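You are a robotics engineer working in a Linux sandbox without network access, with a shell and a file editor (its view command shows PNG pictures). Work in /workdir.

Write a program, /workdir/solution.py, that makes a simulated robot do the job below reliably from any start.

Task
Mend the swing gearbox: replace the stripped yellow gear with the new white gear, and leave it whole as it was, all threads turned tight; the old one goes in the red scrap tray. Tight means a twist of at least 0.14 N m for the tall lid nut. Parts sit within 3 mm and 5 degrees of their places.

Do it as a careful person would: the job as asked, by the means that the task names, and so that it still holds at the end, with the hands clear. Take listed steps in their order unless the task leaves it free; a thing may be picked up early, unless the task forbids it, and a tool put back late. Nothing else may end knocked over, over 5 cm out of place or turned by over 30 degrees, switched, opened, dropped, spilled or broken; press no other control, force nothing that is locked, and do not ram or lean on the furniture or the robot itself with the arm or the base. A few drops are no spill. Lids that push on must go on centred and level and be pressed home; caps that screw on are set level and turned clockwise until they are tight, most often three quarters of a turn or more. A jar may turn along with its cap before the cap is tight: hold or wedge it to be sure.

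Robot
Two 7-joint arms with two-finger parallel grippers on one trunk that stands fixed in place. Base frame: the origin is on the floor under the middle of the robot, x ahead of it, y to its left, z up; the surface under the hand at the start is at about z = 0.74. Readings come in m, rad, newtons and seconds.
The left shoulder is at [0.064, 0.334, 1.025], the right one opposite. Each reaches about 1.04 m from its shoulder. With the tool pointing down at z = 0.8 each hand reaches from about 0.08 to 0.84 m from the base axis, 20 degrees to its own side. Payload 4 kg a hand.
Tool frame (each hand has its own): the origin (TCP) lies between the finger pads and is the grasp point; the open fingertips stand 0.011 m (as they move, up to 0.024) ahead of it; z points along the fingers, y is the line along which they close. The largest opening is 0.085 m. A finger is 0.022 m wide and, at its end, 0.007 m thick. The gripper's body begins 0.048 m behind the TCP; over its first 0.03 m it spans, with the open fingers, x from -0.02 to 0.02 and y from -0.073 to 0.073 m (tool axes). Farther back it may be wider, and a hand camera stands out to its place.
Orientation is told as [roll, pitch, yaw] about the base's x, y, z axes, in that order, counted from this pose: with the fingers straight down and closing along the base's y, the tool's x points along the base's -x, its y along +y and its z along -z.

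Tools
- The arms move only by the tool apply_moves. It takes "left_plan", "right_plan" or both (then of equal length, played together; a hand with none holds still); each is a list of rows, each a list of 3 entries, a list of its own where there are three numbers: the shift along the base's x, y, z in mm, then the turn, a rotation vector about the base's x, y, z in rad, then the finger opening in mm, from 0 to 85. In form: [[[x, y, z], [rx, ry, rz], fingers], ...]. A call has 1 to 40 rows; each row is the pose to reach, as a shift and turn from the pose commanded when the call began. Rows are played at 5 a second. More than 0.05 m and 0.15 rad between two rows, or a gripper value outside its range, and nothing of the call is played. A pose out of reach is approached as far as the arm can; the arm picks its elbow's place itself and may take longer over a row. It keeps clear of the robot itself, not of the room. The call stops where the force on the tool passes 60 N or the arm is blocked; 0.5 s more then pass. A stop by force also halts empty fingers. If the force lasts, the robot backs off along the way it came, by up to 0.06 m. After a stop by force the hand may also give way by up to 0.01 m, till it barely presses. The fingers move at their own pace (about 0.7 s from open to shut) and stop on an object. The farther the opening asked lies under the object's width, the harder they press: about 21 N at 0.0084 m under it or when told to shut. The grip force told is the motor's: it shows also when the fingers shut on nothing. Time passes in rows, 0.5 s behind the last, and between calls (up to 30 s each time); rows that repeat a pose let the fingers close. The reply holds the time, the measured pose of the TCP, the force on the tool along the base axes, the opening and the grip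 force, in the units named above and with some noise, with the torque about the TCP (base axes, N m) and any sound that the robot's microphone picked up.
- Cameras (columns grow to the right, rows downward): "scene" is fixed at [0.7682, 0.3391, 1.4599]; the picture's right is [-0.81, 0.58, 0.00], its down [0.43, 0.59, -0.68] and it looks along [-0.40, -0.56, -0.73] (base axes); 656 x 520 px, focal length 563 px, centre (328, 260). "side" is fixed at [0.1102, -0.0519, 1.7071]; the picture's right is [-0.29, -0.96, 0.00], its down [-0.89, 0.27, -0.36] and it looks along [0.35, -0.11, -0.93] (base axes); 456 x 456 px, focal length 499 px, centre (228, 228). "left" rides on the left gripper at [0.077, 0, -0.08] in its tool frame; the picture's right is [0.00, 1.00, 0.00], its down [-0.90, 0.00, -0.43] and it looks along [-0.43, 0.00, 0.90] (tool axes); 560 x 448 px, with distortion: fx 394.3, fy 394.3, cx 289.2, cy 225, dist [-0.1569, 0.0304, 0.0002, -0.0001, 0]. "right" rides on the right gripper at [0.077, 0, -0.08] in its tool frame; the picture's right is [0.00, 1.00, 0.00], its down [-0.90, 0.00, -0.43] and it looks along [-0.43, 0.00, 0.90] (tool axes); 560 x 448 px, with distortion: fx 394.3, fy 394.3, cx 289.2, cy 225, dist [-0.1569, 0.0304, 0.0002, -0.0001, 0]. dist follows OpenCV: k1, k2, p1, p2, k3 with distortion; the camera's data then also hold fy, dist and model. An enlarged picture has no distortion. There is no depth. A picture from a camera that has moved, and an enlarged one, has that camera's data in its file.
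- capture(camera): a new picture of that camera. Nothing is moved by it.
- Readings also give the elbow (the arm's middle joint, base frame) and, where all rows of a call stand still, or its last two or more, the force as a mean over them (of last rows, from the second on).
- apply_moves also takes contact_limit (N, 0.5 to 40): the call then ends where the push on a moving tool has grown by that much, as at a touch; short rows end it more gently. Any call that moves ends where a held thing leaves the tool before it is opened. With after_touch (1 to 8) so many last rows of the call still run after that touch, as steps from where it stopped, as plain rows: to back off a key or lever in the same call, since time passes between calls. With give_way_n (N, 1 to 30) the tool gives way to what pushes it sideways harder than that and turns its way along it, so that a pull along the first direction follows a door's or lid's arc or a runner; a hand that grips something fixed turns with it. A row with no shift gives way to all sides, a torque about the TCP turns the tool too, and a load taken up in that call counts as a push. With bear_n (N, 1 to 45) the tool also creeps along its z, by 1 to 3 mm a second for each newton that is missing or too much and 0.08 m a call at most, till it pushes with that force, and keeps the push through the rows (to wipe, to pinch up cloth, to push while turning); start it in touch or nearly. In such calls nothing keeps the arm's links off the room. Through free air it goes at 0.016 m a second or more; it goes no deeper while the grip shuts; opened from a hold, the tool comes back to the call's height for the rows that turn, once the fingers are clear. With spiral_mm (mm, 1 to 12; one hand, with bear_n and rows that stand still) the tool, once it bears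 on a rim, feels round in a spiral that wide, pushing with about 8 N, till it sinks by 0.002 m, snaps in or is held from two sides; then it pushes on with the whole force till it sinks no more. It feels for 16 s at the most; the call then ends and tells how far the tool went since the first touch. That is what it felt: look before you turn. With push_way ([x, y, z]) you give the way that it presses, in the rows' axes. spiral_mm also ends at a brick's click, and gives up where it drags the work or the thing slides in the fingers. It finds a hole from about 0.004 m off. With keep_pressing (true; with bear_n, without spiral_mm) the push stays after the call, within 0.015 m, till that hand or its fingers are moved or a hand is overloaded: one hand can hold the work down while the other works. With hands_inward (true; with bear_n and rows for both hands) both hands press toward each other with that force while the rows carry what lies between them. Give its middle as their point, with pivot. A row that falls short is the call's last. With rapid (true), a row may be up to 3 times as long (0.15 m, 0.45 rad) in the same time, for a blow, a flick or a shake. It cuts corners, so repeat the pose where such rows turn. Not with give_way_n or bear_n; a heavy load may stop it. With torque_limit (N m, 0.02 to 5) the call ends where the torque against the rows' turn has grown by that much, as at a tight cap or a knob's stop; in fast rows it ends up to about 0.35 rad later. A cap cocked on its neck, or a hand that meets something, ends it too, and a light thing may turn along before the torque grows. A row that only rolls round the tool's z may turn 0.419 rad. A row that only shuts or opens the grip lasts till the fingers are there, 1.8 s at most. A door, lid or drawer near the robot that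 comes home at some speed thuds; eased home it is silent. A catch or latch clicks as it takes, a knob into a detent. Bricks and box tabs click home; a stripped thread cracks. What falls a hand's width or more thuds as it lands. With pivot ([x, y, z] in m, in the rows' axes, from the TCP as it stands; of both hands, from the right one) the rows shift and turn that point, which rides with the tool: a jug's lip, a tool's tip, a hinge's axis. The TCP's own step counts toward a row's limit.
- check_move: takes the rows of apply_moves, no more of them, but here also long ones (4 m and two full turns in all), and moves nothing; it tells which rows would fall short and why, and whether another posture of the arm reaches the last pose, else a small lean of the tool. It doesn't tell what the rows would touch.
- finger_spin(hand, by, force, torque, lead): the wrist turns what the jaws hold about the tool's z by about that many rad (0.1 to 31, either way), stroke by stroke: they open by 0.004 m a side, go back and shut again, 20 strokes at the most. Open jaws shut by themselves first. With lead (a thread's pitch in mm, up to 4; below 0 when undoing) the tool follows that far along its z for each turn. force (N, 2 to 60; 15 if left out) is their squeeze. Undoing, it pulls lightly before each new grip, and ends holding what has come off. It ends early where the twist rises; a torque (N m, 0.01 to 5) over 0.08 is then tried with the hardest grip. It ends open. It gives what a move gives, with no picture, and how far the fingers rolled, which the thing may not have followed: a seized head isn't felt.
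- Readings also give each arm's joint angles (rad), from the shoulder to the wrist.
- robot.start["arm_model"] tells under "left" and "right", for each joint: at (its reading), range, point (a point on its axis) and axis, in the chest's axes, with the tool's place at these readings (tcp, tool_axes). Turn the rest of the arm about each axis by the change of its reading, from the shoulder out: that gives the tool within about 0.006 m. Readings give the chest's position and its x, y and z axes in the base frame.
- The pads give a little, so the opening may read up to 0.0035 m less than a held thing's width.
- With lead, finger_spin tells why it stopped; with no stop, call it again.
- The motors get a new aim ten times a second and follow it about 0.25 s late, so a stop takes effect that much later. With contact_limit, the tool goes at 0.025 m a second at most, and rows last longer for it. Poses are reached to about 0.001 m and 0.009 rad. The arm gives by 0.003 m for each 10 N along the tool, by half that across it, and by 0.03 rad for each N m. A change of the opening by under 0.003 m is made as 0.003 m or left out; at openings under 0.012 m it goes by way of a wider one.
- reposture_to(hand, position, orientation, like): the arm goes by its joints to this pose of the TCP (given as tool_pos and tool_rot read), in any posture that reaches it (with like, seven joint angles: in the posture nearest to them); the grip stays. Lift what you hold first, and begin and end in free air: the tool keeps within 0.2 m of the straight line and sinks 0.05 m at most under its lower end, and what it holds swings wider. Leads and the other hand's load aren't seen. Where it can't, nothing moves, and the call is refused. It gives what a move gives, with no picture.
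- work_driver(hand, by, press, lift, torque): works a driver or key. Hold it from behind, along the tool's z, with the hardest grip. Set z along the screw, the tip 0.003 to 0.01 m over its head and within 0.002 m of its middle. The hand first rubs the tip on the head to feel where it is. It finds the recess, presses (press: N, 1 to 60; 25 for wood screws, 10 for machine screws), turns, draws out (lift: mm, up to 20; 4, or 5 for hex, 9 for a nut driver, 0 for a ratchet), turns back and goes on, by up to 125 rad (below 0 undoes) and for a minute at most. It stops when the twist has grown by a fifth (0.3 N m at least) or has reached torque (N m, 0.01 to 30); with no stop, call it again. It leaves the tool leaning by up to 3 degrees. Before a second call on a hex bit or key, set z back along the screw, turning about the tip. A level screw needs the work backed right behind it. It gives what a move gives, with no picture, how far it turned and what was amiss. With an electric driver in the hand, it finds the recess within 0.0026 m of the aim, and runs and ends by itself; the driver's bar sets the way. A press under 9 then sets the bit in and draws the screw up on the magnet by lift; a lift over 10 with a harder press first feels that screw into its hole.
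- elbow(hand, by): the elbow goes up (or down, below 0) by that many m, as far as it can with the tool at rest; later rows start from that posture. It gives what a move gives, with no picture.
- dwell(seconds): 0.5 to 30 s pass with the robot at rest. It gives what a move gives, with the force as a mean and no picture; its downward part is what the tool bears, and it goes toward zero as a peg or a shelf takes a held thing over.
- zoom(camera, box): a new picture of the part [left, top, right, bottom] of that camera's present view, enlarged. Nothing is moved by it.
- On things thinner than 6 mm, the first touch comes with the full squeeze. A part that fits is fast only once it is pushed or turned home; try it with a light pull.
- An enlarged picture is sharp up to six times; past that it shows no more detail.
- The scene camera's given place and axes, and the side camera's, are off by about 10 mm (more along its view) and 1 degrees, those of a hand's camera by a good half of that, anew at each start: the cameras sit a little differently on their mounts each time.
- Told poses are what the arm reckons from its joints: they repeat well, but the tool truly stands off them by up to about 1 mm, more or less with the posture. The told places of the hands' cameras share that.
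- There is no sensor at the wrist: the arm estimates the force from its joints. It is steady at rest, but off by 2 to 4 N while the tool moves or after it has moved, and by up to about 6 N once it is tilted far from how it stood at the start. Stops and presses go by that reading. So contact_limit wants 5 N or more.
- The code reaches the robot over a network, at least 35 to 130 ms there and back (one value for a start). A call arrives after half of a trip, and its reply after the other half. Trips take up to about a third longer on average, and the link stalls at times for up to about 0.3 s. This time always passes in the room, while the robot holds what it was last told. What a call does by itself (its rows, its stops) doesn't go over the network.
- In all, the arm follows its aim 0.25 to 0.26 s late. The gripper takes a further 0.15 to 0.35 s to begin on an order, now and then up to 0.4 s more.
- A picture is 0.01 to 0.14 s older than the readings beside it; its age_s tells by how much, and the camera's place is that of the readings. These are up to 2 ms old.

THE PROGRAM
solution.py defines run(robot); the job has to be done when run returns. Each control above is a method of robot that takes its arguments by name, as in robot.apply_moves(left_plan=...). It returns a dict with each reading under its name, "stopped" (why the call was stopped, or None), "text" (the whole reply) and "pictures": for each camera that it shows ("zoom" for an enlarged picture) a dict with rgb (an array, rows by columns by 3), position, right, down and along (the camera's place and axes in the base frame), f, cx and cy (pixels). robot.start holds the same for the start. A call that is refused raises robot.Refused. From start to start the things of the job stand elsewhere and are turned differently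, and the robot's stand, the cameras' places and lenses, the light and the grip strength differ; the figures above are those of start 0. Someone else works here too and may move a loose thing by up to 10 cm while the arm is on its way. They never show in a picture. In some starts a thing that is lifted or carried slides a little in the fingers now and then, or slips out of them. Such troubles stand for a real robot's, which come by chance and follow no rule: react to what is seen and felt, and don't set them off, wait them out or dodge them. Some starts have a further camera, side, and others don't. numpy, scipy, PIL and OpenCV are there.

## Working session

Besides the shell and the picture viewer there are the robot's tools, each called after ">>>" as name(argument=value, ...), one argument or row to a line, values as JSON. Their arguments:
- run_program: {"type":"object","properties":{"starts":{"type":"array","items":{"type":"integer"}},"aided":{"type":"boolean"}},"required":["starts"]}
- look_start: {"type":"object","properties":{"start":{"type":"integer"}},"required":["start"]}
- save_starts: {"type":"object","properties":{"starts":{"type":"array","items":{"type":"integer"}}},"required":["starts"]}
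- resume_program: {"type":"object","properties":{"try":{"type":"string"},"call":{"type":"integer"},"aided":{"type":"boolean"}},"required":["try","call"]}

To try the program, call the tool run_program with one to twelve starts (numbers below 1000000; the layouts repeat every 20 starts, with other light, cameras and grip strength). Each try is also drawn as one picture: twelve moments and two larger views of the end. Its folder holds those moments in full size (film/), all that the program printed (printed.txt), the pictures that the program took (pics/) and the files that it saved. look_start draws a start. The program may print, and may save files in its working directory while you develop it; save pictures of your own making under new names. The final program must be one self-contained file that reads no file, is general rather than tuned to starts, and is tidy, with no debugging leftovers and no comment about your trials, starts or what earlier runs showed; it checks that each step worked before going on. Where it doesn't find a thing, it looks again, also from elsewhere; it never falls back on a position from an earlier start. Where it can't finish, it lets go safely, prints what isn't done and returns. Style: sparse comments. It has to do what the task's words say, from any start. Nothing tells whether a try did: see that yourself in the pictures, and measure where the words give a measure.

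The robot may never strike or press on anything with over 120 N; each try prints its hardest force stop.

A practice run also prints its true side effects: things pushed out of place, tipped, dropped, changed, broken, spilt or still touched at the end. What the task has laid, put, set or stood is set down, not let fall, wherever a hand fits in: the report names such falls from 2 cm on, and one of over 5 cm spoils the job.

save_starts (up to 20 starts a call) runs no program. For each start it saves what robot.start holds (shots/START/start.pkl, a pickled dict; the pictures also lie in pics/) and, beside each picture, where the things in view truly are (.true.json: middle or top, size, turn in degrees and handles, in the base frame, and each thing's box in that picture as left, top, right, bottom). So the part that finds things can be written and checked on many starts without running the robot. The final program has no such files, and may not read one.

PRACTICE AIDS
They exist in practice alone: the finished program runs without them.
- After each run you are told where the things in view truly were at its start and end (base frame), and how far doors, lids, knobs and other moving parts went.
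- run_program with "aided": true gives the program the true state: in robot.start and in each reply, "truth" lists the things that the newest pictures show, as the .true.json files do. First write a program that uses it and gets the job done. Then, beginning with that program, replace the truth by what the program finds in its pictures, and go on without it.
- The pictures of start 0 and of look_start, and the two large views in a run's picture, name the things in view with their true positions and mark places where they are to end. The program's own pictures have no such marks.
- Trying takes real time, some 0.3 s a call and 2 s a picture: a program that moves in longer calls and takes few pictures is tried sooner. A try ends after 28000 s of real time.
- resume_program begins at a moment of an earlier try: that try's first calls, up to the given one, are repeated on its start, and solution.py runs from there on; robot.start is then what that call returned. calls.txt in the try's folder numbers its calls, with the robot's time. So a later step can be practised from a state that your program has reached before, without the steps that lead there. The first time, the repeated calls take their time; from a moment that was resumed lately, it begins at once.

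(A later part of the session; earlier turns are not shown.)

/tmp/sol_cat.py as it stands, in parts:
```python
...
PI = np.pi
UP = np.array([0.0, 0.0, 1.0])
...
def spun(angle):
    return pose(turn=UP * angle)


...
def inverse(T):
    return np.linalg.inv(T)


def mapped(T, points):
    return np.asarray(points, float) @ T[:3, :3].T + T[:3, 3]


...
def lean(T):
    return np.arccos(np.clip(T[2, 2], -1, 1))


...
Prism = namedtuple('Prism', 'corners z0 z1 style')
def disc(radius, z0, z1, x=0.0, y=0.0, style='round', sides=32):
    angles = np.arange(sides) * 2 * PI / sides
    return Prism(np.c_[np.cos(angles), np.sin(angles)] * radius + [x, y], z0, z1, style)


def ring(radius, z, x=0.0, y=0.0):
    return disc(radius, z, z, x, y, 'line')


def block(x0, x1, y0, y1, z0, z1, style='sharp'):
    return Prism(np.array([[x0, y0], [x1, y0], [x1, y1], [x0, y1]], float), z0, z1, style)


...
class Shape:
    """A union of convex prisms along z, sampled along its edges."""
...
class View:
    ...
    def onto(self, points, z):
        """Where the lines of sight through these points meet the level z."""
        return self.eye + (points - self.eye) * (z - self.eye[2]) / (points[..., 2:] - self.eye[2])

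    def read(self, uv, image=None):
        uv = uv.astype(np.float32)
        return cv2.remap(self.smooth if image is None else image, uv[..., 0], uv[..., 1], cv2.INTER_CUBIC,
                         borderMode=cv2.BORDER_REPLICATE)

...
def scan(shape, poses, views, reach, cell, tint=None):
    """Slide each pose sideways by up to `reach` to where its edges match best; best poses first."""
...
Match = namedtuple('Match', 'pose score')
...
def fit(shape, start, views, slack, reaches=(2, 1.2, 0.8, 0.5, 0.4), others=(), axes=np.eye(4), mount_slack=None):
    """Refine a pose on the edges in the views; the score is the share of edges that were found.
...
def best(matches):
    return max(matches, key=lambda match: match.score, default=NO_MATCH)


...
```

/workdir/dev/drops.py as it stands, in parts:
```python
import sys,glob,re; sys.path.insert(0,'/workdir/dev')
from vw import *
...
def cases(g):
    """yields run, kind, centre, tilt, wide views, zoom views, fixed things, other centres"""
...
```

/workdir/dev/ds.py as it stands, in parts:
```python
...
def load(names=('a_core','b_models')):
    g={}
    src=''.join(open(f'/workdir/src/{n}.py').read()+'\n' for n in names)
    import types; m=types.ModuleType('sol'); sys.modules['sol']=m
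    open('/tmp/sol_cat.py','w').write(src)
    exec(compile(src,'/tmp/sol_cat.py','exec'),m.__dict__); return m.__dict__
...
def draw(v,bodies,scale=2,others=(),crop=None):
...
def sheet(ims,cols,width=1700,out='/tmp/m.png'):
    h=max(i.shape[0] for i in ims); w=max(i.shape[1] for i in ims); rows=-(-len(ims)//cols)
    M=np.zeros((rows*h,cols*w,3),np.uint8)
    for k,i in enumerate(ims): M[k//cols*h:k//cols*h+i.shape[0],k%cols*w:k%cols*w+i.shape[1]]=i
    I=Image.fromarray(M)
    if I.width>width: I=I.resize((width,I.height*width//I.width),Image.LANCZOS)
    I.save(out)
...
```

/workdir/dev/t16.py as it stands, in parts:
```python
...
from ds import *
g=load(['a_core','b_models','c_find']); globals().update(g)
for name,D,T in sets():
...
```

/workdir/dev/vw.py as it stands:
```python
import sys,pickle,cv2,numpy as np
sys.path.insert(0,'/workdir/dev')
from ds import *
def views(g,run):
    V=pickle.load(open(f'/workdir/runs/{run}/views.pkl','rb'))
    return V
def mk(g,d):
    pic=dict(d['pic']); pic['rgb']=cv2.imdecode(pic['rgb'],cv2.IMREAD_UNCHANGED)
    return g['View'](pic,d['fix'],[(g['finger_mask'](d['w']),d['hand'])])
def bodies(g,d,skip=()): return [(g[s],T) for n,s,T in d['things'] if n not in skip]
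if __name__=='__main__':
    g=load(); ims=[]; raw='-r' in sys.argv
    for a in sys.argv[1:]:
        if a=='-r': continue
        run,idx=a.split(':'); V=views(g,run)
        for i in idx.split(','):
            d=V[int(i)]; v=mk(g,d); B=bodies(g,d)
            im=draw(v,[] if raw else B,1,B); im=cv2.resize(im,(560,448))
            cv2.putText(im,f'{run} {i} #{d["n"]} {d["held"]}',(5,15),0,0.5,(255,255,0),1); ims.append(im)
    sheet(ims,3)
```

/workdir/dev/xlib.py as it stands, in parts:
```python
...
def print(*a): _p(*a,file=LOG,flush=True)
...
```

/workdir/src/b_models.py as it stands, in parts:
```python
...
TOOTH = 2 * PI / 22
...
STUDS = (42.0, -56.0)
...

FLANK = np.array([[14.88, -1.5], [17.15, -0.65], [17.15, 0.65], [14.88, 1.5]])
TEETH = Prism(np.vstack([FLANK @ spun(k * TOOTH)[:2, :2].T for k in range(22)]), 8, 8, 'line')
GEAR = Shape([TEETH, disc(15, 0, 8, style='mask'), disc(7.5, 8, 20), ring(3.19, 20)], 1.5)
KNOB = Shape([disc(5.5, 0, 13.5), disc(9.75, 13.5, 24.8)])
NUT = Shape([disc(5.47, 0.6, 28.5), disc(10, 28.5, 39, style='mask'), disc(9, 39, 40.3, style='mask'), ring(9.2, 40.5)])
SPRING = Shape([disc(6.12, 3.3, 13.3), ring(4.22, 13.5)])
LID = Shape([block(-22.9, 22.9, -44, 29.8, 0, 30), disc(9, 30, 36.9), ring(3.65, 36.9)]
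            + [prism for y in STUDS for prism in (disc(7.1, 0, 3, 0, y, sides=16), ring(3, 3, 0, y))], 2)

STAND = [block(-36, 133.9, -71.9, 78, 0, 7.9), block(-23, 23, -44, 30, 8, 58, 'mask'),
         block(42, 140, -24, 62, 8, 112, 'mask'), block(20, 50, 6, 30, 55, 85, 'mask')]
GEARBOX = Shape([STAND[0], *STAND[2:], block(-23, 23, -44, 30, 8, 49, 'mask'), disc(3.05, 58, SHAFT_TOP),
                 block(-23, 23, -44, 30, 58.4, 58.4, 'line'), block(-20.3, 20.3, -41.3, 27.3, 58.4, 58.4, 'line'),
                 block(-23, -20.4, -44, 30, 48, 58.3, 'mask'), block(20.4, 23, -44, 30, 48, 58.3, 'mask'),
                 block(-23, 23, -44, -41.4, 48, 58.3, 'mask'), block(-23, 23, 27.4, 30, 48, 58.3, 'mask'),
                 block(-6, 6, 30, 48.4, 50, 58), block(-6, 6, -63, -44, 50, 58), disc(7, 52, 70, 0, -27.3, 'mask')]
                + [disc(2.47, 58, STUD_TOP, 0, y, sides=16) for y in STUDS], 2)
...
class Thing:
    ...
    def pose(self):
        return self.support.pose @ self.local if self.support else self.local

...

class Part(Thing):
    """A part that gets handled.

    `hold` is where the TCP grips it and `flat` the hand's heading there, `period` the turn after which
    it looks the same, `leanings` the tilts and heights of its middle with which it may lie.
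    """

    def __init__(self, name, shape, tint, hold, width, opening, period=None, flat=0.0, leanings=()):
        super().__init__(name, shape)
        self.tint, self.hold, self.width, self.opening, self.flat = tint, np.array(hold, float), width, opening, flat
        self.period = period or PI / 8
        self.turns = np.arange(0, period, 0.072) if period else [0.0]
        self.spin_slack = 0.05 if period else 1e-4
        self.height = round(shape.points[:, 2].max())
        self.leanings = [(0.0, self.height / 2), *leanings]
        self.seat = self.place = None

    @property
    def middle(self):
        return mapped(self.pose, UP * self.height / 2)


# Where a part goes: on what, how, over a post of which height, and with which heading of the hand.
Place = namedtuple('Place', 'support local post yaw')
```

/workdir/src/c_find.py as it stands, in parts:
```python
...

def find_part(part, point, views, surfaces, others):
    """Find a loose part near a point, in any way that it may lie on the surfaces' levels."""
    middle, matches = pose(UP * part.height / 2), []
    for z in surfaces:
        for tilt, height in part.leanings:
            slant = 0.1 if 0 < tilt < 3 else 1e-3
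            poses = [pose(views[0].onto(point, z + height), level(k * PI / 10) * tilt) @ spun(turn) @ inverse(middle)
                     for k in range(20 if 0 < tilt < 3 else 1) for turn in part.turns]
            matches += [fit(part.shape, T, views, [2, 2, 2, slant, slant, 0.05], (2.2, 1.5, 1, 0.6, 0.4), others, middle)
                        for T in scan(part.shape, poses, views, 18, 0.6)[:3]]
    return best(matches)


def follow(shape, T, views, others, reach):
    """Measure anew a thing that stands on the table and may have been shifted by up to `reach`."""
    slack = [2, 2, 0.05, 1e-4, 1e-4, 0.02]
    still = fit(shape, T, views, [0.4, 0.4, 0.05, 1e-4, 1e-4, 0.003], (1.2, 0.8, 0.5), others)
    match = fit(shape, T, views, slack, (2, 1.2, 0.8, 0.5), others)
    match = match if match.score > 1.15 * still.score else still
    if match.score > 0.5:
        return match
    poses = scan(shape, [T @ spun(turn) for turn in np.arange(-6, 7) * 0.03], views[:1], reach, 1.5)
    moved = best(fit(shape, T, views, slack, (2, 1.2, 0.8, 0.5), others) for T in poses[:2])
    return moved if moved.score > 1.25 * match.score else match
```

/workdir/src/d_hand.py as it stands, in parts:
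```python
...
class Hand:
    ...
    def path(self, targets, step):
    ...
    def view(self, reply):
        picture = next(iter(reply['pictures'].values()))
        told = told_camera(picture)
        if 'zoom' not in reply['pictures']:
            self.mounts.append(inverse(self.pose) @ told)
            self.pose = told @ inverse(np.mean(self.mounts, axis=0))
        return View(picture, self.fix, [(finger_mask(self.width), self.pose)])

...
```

View /tmp/m.png

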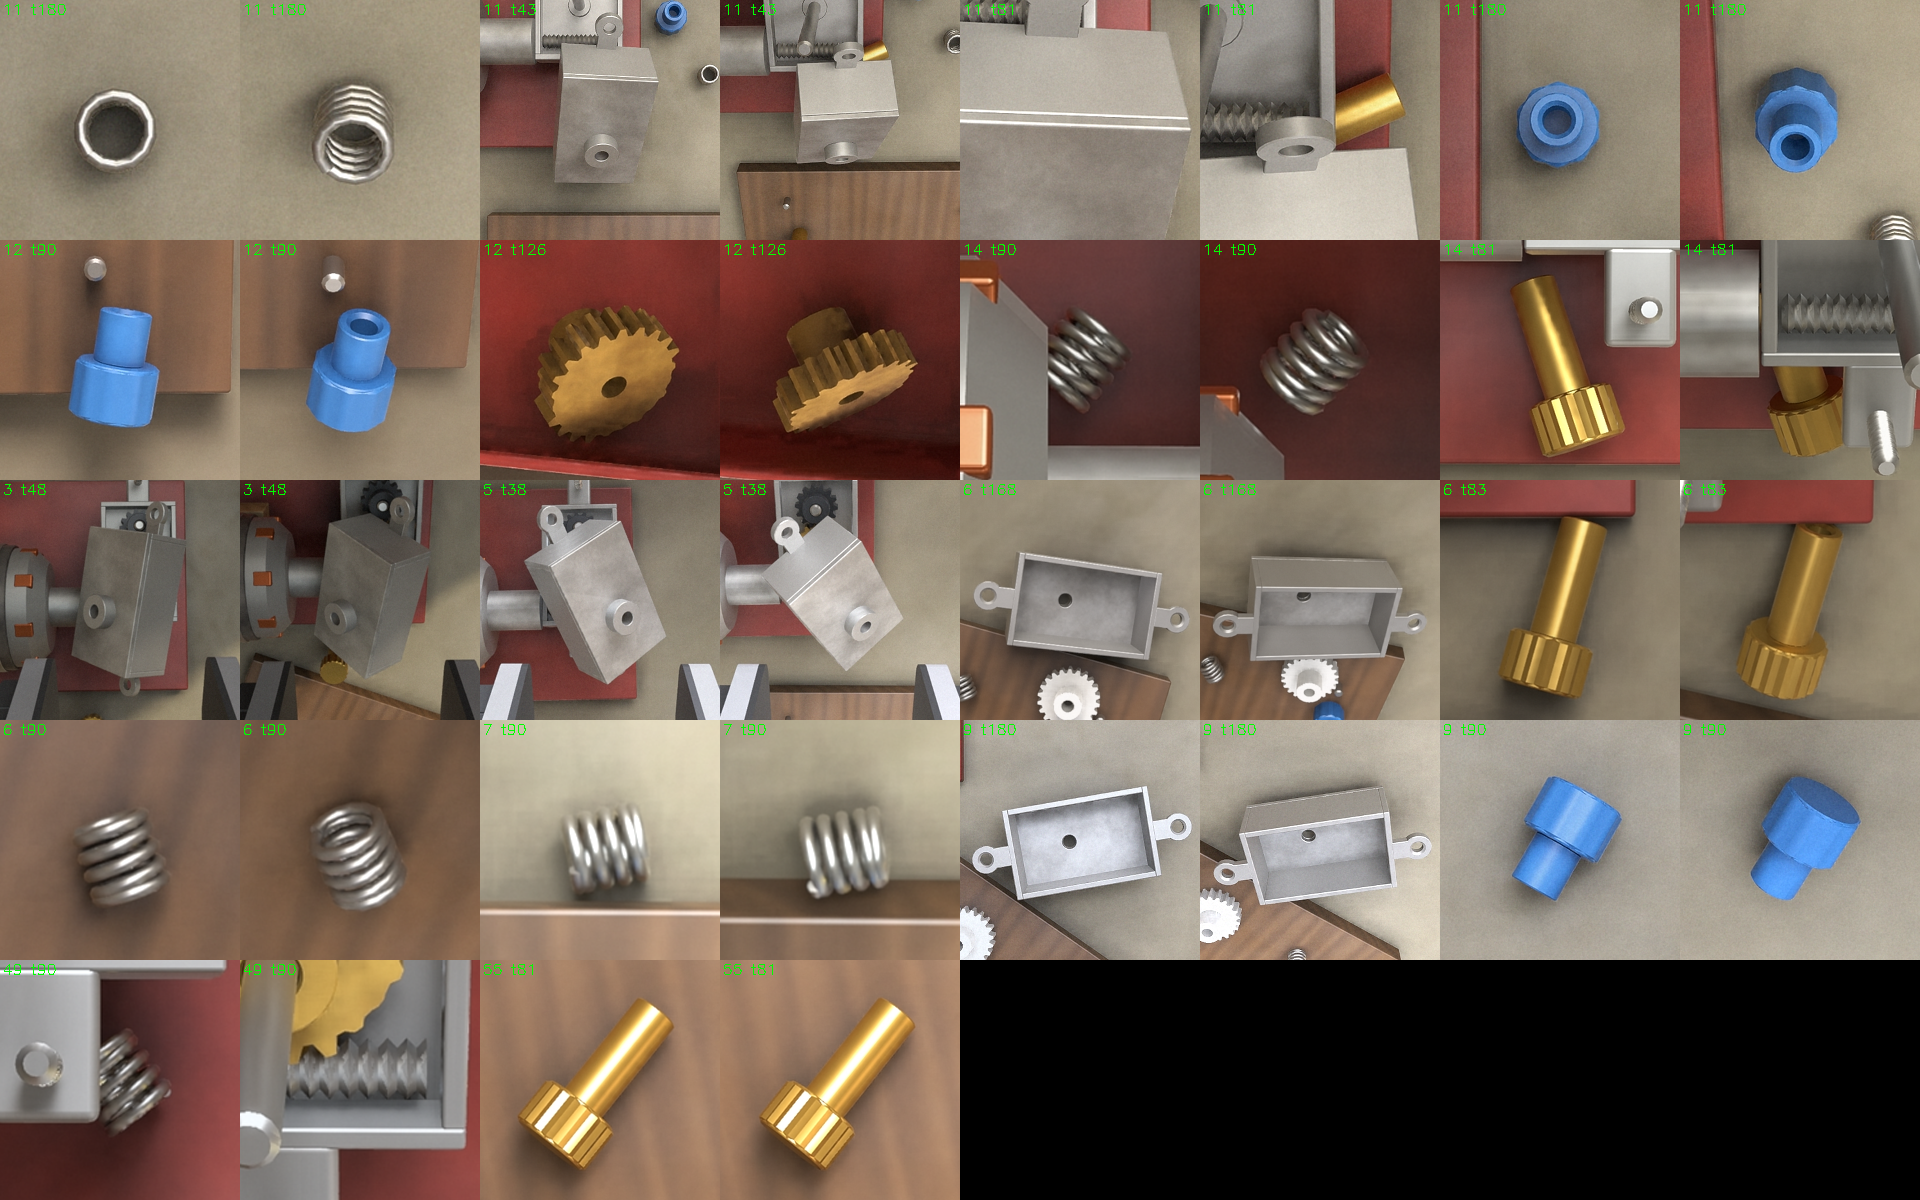

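```bash
cd /workdir && python3 - <<'E'
def sub(f,a,b):
    s=open(f).read(); assert s.count(a)==1,(f,a,s.count(a)); open(f,'w').write(s.replace(a,b))
f='src/b_models.py'
s=open(f).read()
a=s.index("FLANK ="); b=s.index("STAND =")
s=s[:a]+'''FLANK = np.array([[14.88, -1.5], [17.15, -0.65], [17.15, 0.65], [14.88, 1.5]])
TEETH = np.vstack([FLANK @ spun(k * TOOTH)[:2, :2].T for k in range(22)])
GEAR = Shape([Prism(TEETH, 8, 8, 'line'), disc(15, 0, 8, style='mask'), disc(7.5, 8, 20), ring(3.19, 20)], 1.5)
KNOB = Shape([disc(5.5, 0, 13.5), disc(9.75, 13.5, 24.8), ring(3.1, 0)])
NUT = Shape([disc(5.47, 0.6, 28.5), disc(10, 28.5, 39, style='mask'), disc(9, 39, 40.3, style='mask'), ring(9.2, 40.5)])
SPRING = Shape([disc(6.12, 3.3, 13.3), ring(4.22, 13.5)])
LID = Shape([block(-22.9, 22.9, -44, 29.8, 0, 30), disc(9, 30, 36.9), ring(3.65, 36.9), block(-20.3, 20.3, -41.3, 27.3, 0, 0, 'line')]
            + [prism for y in STUDS for prism in (disc(7.1, 0, 3, 0, y, sides=16), ring(3, 3, 0, y))], 2)
FALLEN_GEAR = Shape([Prism(TEETH, 0, 0, 'line'), ring(3.19, 0), *GEAR.prisms[1:]], 1.5)
FALLEN_NUT = Shape([disc(5.47, 0.6, 28.5), disc(9.7, 28.5, 39.7), ring(2.5, 0.6)])
FALLEN_SPRING = Shape([disc(6, 0.6, 12.8, sides=16), *(ring(6.05, z) for z in (3.6, 6.7, 9.8))])

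'''+s[b:]
a=s.index("class Part(Thing):"); b=s.index("# Where a part goes")
s=s[:a]+'''# A way to grip a part: across this point, this wide, along this heading or (if None) any.
Pinch = namedtuple('Pinch', 'point width heading')


class Part(Thing):
    """A part that gets handled.

    `hold` is where the TCP grips it when it stands, `period` the turn after which it looks the same (None
    if round), `rests` the tilts, with the heights of its middle, at which it may come to lie.
    """

    def __init__(self, name, shapes, tint, size, hold, pinches, play, rests, period=None):
        super().__init__(name, shapes[0])
        self.shapes, self.tint, self.size, self.hold, self.period = shapes, tint, size, np.array(hold, float), period
        self.pinches, self.play = pinches, play
        self.height = round(shapes[0].points[:, 2].max())
        self.rests = [(0.0, self.height / 2), *rests]
        self.spin_slack = 0.05 if period else 1e-4
        self.seat = self.place = None

    def outline(self, T):
        return self.shapes[-1] if lean(T) > 1 else self.shapes[0]

    def spins(self, step):
        return np.arange(0, self.period - 0.01, step) if self.period else [0.0]

    @property
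    def middle(self):
        return mapped(self.pose, UP * self.height / 2)


def knob():
    return Part('knob', [KNOB], blue, 16, (0, 0, 35), [Pinch((0, 0, 19), 19.7, None)], 14, [(PI / 2, 9.7), (PI, 12.4)])


def nut():
    return Part('lid nut', [NUT, FALLEN_NUT], yellow, 16, (0, 0, 54), [Pinch((0, 0, 34), 19.8, None)], 11,
                [(1.42, 8.3), (PI, 20)])


def lid():
    return Part('lid', [LID], white, 40, (0, -7, 34), [Pinch((0, -7, 17), 45.9, PI / 2), Pinch((0, -7, 18), 73.8, 0)], 11,
                [(PI, 18.4), (PI / 2, 23), (0.75, 35)], 2 * PI)


def spring():
    return Part('spring', [SPRING, FALLEN_SPRING], blue, 9, (0, 0, 25), [Pinch((0, 0, 6.7), 14, None)], 11, [(PI / 2, 7)])


def gear(name, tint):
    return Part(name, [GEAR, FALLEN_GEAR], tint, 16, (0, 0, 33), [Pinch((0, 0, 14), 14.8, None), Pinch((0, 0, 4), 33.5, None)], 5,
                [(0.62, 17), (2.2, 11), (PI, 10)], TOOTH)


'''+s[b:]
s=s.replace("disc(7, 52, 70, 0, -27.3, 'mask')]","disc(7, 52, 70, 0, -27.3, 'mask'),\n                 block(-20, 20, 14, 27, 48, 58, 'mask')]")
open(f,'w').write(s)
f='src/c_find.py'
s=open(f).read()
a=s.index("def find_part("); b=s.index("def follow(")
s=s[:a]+'''def levels(point, view, others):
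    """The heights of the broad faces on which a part seen at this point may rest."""
    tops = set()
    for shape, T in others:
        for prism in shape.prisms:
            local = mapped(inverse(T), view.onto(point, T[2, 3] + prism.z1 + 8))[:2]
            low, high = prism.corners.min(0), prism.corners.max(0)
            if prism.style != 'line' and min(high - low) > 25 and (local > low - 10).all() and (local < high + 10).all():
                tops.add(round(T[2, 3] + prism.z1))
    return tops


def find_part(part, point, views, others):
    """Find a loose part near a point of the first view, in any way that it may have come to lie."""
    middle, matches = pose(UP * part.height / 2), []
    reaches = np.geomspace(0.14 * part.size, 0.45, 4)
    for z in levels(point, views[0], others):
        for tilt, height in part.rests:
            slanted = 0 < tilt < 3
            place = pose(views[0].onto(point, z + height))
            poses = [place @ spun(yaw) @ pose(turn=(tilt, 0, 0)) @ spun(spin) @ inverse(middle)
                     for yaw in (np.arange(30) * PI / 15 if slanted else [0])
                     for spin in part.spins(PI / 4 if slanted and part.size > 20 else 0.072)]
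            shape = part.outline(poses[0])
            for T in scan(shape, poses, views[:1], part.size + 8, part.size / 25)[:2]:
                for slant, trust in [(0.12, 0.9)] + [(1e-3, 1.0)] * (not slanted):
                    slack = [part.size / 8] * 3 + [slant, slant, part.spin_slack]
                    T, score = fit(shape, T, views, slack, reaches, others, middle) if slant > 0.1 else fit(shape, T0, views, slack, reaches, others, middle)
                    matches.append(Match(T, trust * score))
    return best(matches)


'''+s[b:]
s=s.replace('''            for T in scan(shape, poses, views[:1], part.size + 8, part.size / 25)[:2]:''','''            for start in scan(shape, poses, views[:1], part.size + 8, part.size / 25)[:2]:''').replace("fit(shape, T, views, slack, reaches, others, middle) if slant > 0.1 else fit(shape, T0, views, slack, reaches, others, middle)","fit(shape, start, views, slack, reaches, others, middle)")
open(f,'w').write(s)
E
cat > dev/t17.py <<'E'
import sys,time; sys.path.insert(0,'/workdir/dev')
from drops import *
g=load(('a_core','b_models','c_find')); ims=[]; rng=np.random.default_rng(0)
P={'new':g['gear']('n',g['white']),'old':g['gear']('o',g['yellow']),'nut':g['nut'](),'knob':g['knob'](),'lid':g['lid'](),'spring':g['spring']()}
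table=(g['Shape']([g['block'](-2000,2000,-2000,2000,-100,0,'mask')]),g['pose']((0,0,740)))
kinds=sys.argv[1].split(','); out=[]
for run,kind,c,tilt,wide,zoom,fixed,oth in cases(g):
    if kind not in kinds or not zoom: continue
    p=P[kind]; others=fixed+[table]; t=time.time()
    if len(sys.argv)>2 and run not in sys.argv[2].split(','): continue
    if len(zoom)==3 and int(run)<40: first,pair=zoom[:1],zoom[1:]
    else: first,pair=zoom[:1],zoom[:2]
    m1=g['find_part'](p,c+np.r_[rng.normal(size=2)*p.size/5,0],first,others)
    m=g['find_part'](p,c+np.r_[rng.normal(size=2)*2,0],pair,others)
    mid=lambda m: g['mapped'](m.pose,[0,0,p.height/2])
    print('%s %s t%d: one %.2f t%.0f %s | two %.2f t%.0f %s %.0fs'%(run,kind,tilt,m1.score,np.degrees(g['lean'](m1.pose)),(mid(m1)-c).round(),m.score,np.degrees(g['lean'](m.pose)),(mid(m)-c).round(1),time.time()-t),flush=True)
    out.append((run,kind,c,tilt,m.pose,others))
    if tilt>5 or m.score<0.45:
        for v in pair:
            im=draw(v,[(p.outline(m.pose),m.pose)],2,others,240); cv2.putText(im,f'{run} t{tilt} {m.score:.2f}',(2,14),0,.5,(0,255,0),1); ims.append(im)
sheet(ims,8,1920,'/tmp/m_%s.png'%kinds[0])
E
export OMP_NUM_THREADS=1 OPENBLAS_NUM_THREADS=1; (timeout 570 python3 dev/t17.py spring,knob,nut > /tmp/a.txt 2>&1 &) ; sleep 2; timeout 560 python3 dev/t17.py lid,old,new > /tmp/b.txt 2>&1; sleep 5; sort -k2,2 -s /tmp/a.txt /tmp/b.txt | sed -E 's/ +/ /g; s/\[ /[/g'
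```

```text
11 knob t180: one 0.56 t0 [1. 1. -7.] | two 0.47 t180 [0.7 0.9 1.3] 1s
12 knob t90: one 0.47 t85 [0. 7. -11.] | two 0.36 t85 [0.6 0.5 0.2] 1s
13 knob t90: one 0.49 t88 [2. 11. 4.] | two 0.46 t90 [-0.2 -1.4 2. ] 1s
14 knob t180: one 0.61 t0 [1. -3. -6.] | two 0.38 t177 [0.9 0. 0.9] 1s
15 knob t0: one 0.68 t0 [0. 1. -2.] | two 0.55 t0 [-0.3 0.2 0.7] 1s
16 knob t0: one 0.52 t0 [-1. 2. -7.] | two 0.59 t0 [0.1 -0.5 0.7] 1s
2 knob t90: one 0.47 t88 [-0. 1. -1.] | two 0.41 t92 [-0.3 -0.2 0.9] 1s
5 knob t0: one 0.53 t0 [-1. 0. 1.] | two 0.55 t1 [-0.5 0.4 0.8] 1s
6 knob t180: one 0.56 t0 [-0. 3. -12.] | two 0.34 t180 [-0.5 2.6 1.3] 1s
7 knob t0: one 0.69 t0 [-0. 1. 0.] | two 0.52 t0 [-0.3 0.7 0.7] 1s
9 knob t90: one 0.50 t88 [0. 1. 1.] | two 0.37 t90 [0.4 0.5 0.6] 1s
11 lid t43: one 0.36 t42 [-3. 9. -11.] | two 0.33 t43 [0.1 6.3 -4.2] 9s
12 lid t0: one 0.83 t0 [1. 8. 1.] | two 0.76 t0 [1.6 7.6 1.1] 10s
13 lid t3: one 0.67 t3 [1. 7. -1.] | two 0.43 t178 [1.6 6.2 -6.8] 5s
14 lid t0: one 0.87 t0 [-1. 7. -1.] | two 0.49 t0 [-1.3 7.1 -0.3] 10s
15 lid t0: one 0.85 t0 [-3. 7. 1.] | two 0.78 t0 [-2.4 7.7 0.8] 10s
16 lid t0: one 0.83 t0 [1. 7. -1.] | two 0.72 t0 [0.9 6.7 0.5] 9s
2 lid t9: one 0.61 t9 [-0. 8. -0.] | two 0.44 t172 [1.9 -5.4 -8.1] 5s
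3 lid t48: one 0.59 t91 [6. 9. -67.] | two 0.21 t45 [0.5 7.9 -5.2] 11s
5 lid t38: one 0.62 t38 [-3. 7. -6.] | two 0.53 t39 [-3.1 6. -3.4] 14s
6 lid t168: one 0.66 t168 [8. 1. 1.] | two 0.45 t170 [7.2 0.8 2.1] 5s
7 lid t0: one 0.79 t0 [-1. 8. 1.] | two 0.71 t0 [-0.8 8.1 1.1] 10s
9 lid t180: one 0.83 t179 [-8. -0. -1.] | two 0.73 t180 [-7.3 -1.1 0.8] 5s
11 new t0: one 0.89 t0 [0. 2. -1.] | two 0.80 t0 [-0.4 1.6 0.2] 2s
12 new t0: one 0.91 t0 [1. 1. -0.] | two 0.60 t0 [0.7 0.6 -0.1] 2s
13 new t0: one 0.69 t0 [-1. 0. 1.] | two 0.65 t0 [-0.4 0.2 0.3] 4s
14 new t0: one 0.82 t0 [1. 2. -3.] | two 0.64 t0 [0.5 0.2 0.1] 4s
15 new t0: one 0.69 t0 [-0. 1. -0.] | two 0.78 t0 [-0.4 0.8 0.2] 2s
16 new t0: one 0.82 t0 [-0. 1. -0.] | two 0.76 t0 [-0.5 0.1 0.9] 4s
2 new t38: one 0.81 t37 [0. 2. -1.] | two 0.63 t37 [0.5 0.8 1.2] 4s
3 new t41: one 0.64 t41 [-2. 1. -4.] | two 0.52 t41 [-1.5 0.2 -2.3] 3s
5 new t0: one 0.82 t0 [-1. 0. 0.] | two 0.69 t0 [-0.5 0.4 0.5] 2s
6 new t0: one 0.88 t0 [-0. 2. 0.] | two 0.58 t0 [-0.8 1.2 0.7] 4s
7 new t0: one 0.64 t180 [-1. -1. -5.] | two 0.50 t0 [-0.7 0.4 0.6] 2s
9 new t0: one 0.88 t0 [0. 1. -1.] | two 0.74 t0 [0.1 0.3 0.4] 4s
11 nut t0: one 0.61 t0 [1. 4. -5.] | two 0.64 t0 [0.1 1.8 0.1] 1s
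11 nut t81: one 0.48 t74 [18. 15. 0.] | two 0.44 t180 [1.7 -22.9 12.4] 1s
12 nut t84: one 0.68 t83 [2. -0. 5.] | two 0.58 t84 [1.6 0.6 1.1] 1s
12 nut t81: one 0.69 t82 [0. 2. 0.] | two 0.66 t80 [0.6 1.1 0.7] 1s
13 nut t0: one 0.46 t0 [-0. -0. 1.] | two 0.65 t0 [-0.4 -0.3 0.7] 1s
13 nut t81: one 0.61 t82 [-0. -1. 6.] | two 0.54 t80 [-0.7 -0.1 0.1] 1s
14 nut t0: one 0.64 t0 [1. -0. 0.] | two 0.66 t0 [1.1 0. -0.6] 1s
14 nut t81: one 0.33 t73 [-5. 3. -8.] | two 0.36 t84 [1.8 0.6 -0.2] 1s
15 nut t0: one 0.76 t0 [-1. 1. 1.] | two 0.43 t2 [-1.3 0.1 1.1] 1s
15 nut t0: one 0.27 t78 [-20. -28. 88.] | two 0.58 t0 [-0.5 0.3 -0.4] 2s
16 nut t0: one 0.62 t0 [-0. 0. -0.] | two 0.66 t0 [-0.3 -0.1 0.6] 1s
16 nut t81: one 0.73 t82 [-0. -0. 2.] | two 0.52 t82 [-0.3 -0.5 1.3] 1s
2 nut t9: one 0.42 t0 [-9. 4. -1.] | two 0.36 t0 [-10.2 0.9 -0.3] 1s
2 nut t0: one 0.46 t0 [1. 1. 3.] | two 0.71 t0 [0.7 1. 0.2] 1s
3 nut t0: one 0.47 t5 [-4. -0. -2.] | two 0.63 t0 [-1.1 -0.3 -3.2] 1s
3 nut t13: one 0.37 t11 [-2. 4. -11.] | two 0.34 t0 [2.8 1.7 -4. ] 1s
5 nut t0: one 0.59 t0 [-1. 2. -7.] | two 0.62 t0 [-0.4 0.4 -0.9] 1s
5 nut t81: one 0.64 t81 [-0. -1. 4.] | two 0.52 t82 [0.3 0.2 0.2] 1s
6 nut t83: one 0.49 t82 [0. 1. -1.] | two 0.26 t82 [-0.1 1.2 -0.5] 1s
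6 nut t14: one 0.40 t9 [0. 1. 2.] | two 0.39 t10 [0.5 2.3 -0.8] 1s
7 nut t0: one 0.64 t0 [-0. 0. 1.] | two 0.51 t0 [-0.6 0.6 0.3] 1s
7 nut t0: one 0.46 t0 [-1. 3. -4.] | two 0.61 t0 [-0.4 1. 0.8] 1s
9 nut t0: one 0.68 t0 [0. 1. -0.] | two 0.69 t0 [0.3 0. 1.2] 1s
9 nut t0: one 0.58 t0 [1. 3. -7.] | two 0.58 t0 [0.6 -0.1 0.5] 1s
55 nut t81: one 0.55 t84 [-1. -0. 2.] | two 0.43 t85 [-1. -0.7 0.4] 1s
11 old t0: one 0.77 t0 [0. 2. -2.] | two 0.72 t0 [0.4 1.1 0. ] 4s
12 old t126: one 0.69 t126 [1. 0. -2.] | two 0.61 t126 [1.3 -0.2 0.1] 4s
13 old t0: one 0.72 t0 [0. -0. -1.] | two 0.71 t0 [-0.1 -0.1 0.3] 2s
14 old t0: one 0.69 t0 [1. 0. -2.] | two 0.57 t0 [0.7 0. -1.3] 2s
15 old t0: one 0.68 t0 [-1. 1. -2.] | two 0.66 t0 [-1.1 0.8 0.4] 4s
16 old t0: one 0.70 t0 [0. 0. -2.] | two 0.71 t0 [0. -0.4 0.5] 4s
2 old t0: one 0.80 t0 [1. 1. -1.] | two 0.74 t0 [0.5 0.7 0.3] 4s
5 old t0: one 0.26 t35 [10. -16. 3.] | two 0.18 t125 [12.6 -24.6 -3.4] 5s
6 old t0: one 0.74 t0 [1. 1. -1.] | two 0.43 t0 [-0.2 1.1 -2.9] 4s
7 old t0: one 0.75 t0 [-1. 1. -2.] | two 0.67 t0 [-0.6 0.8 0.7] 4s
9 old t0: one 0.72 t0 [0. 1. -1.] | two 0.71 t0 [-0. 0.2 -0.3] 4s
11 spring t180: one 0.39 t0 [1. 1. 1.] | two 0.52 t0 [1.1 1.2 0.6] 0s
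12 spring t0: one 0.76 t0 [1. 5. -12.] | two 0.49 t0 [0.3 1.7 -10.8] 1s
13 spring t0: one 0.78 t0 [-0. -0. -0.] | two 0.78 t0 [-0.3 -0. -0.4] 1s
14 spring t90: one 0.33 t99 [-0. -3. 104.] | two 0.32 t89 [-0.7 18.5 103.8] 1s
15 spring t0: one 0.74 t0 [-0. 0. 1.] | two 0.58 t0 [-0. 0.2 0.7] 0s
16 spring t0: one 0.53 t0 [-1. 4. -10.] | two 0.53 t4 [-0.6 0.8 -10.3] 1s
2 spring t0: one 0.71 t0 [0. 0. 2.] | two 0.45 t0 [-0.2 0.5 -0.3] 0s
6 spring t90: one 0.42 t89 [3. 6. -11.] | two 0.48 t89 [0.4 7.3 -10.7] 1s
7 spring t90: one 0.34 t88 [0. 1. 0.] | two 0.36 t0 [-0.2 -2.7 1.7] 0s
9 spring t0: one 0.55 t2 [-0. -0. 1.] | two 0.54 t7 [-0.9 1.7 -10.9] 1s
49 spring t90: one 0.37 t4 [12. -3. 1.] | two 0.28 t91 [9.4 -9.7 44.1] 1s
50 spring t0: one 0.53 t0 [-2. -1. 0.] | two 0.44 t0 [-1.5 -0.9 0.1] 1s
```

```bash
cd /workdir && python3 -c "
from PIL import Image
a,b=Image.open('/tmp/m_spring.png'),Image.open('/tmp/m_lid.png')
M=Image.new('RGB',(1920,a.height+b.height)); M.paste(a,(0,0)); M.paste(b,(0,a.height)); M=M.resize((1600,M.height*1600//1920),Image.LANCZOS); M.save('/tmp/m.png'); print(M.size)"
```

```text
(1600, 1712)
```

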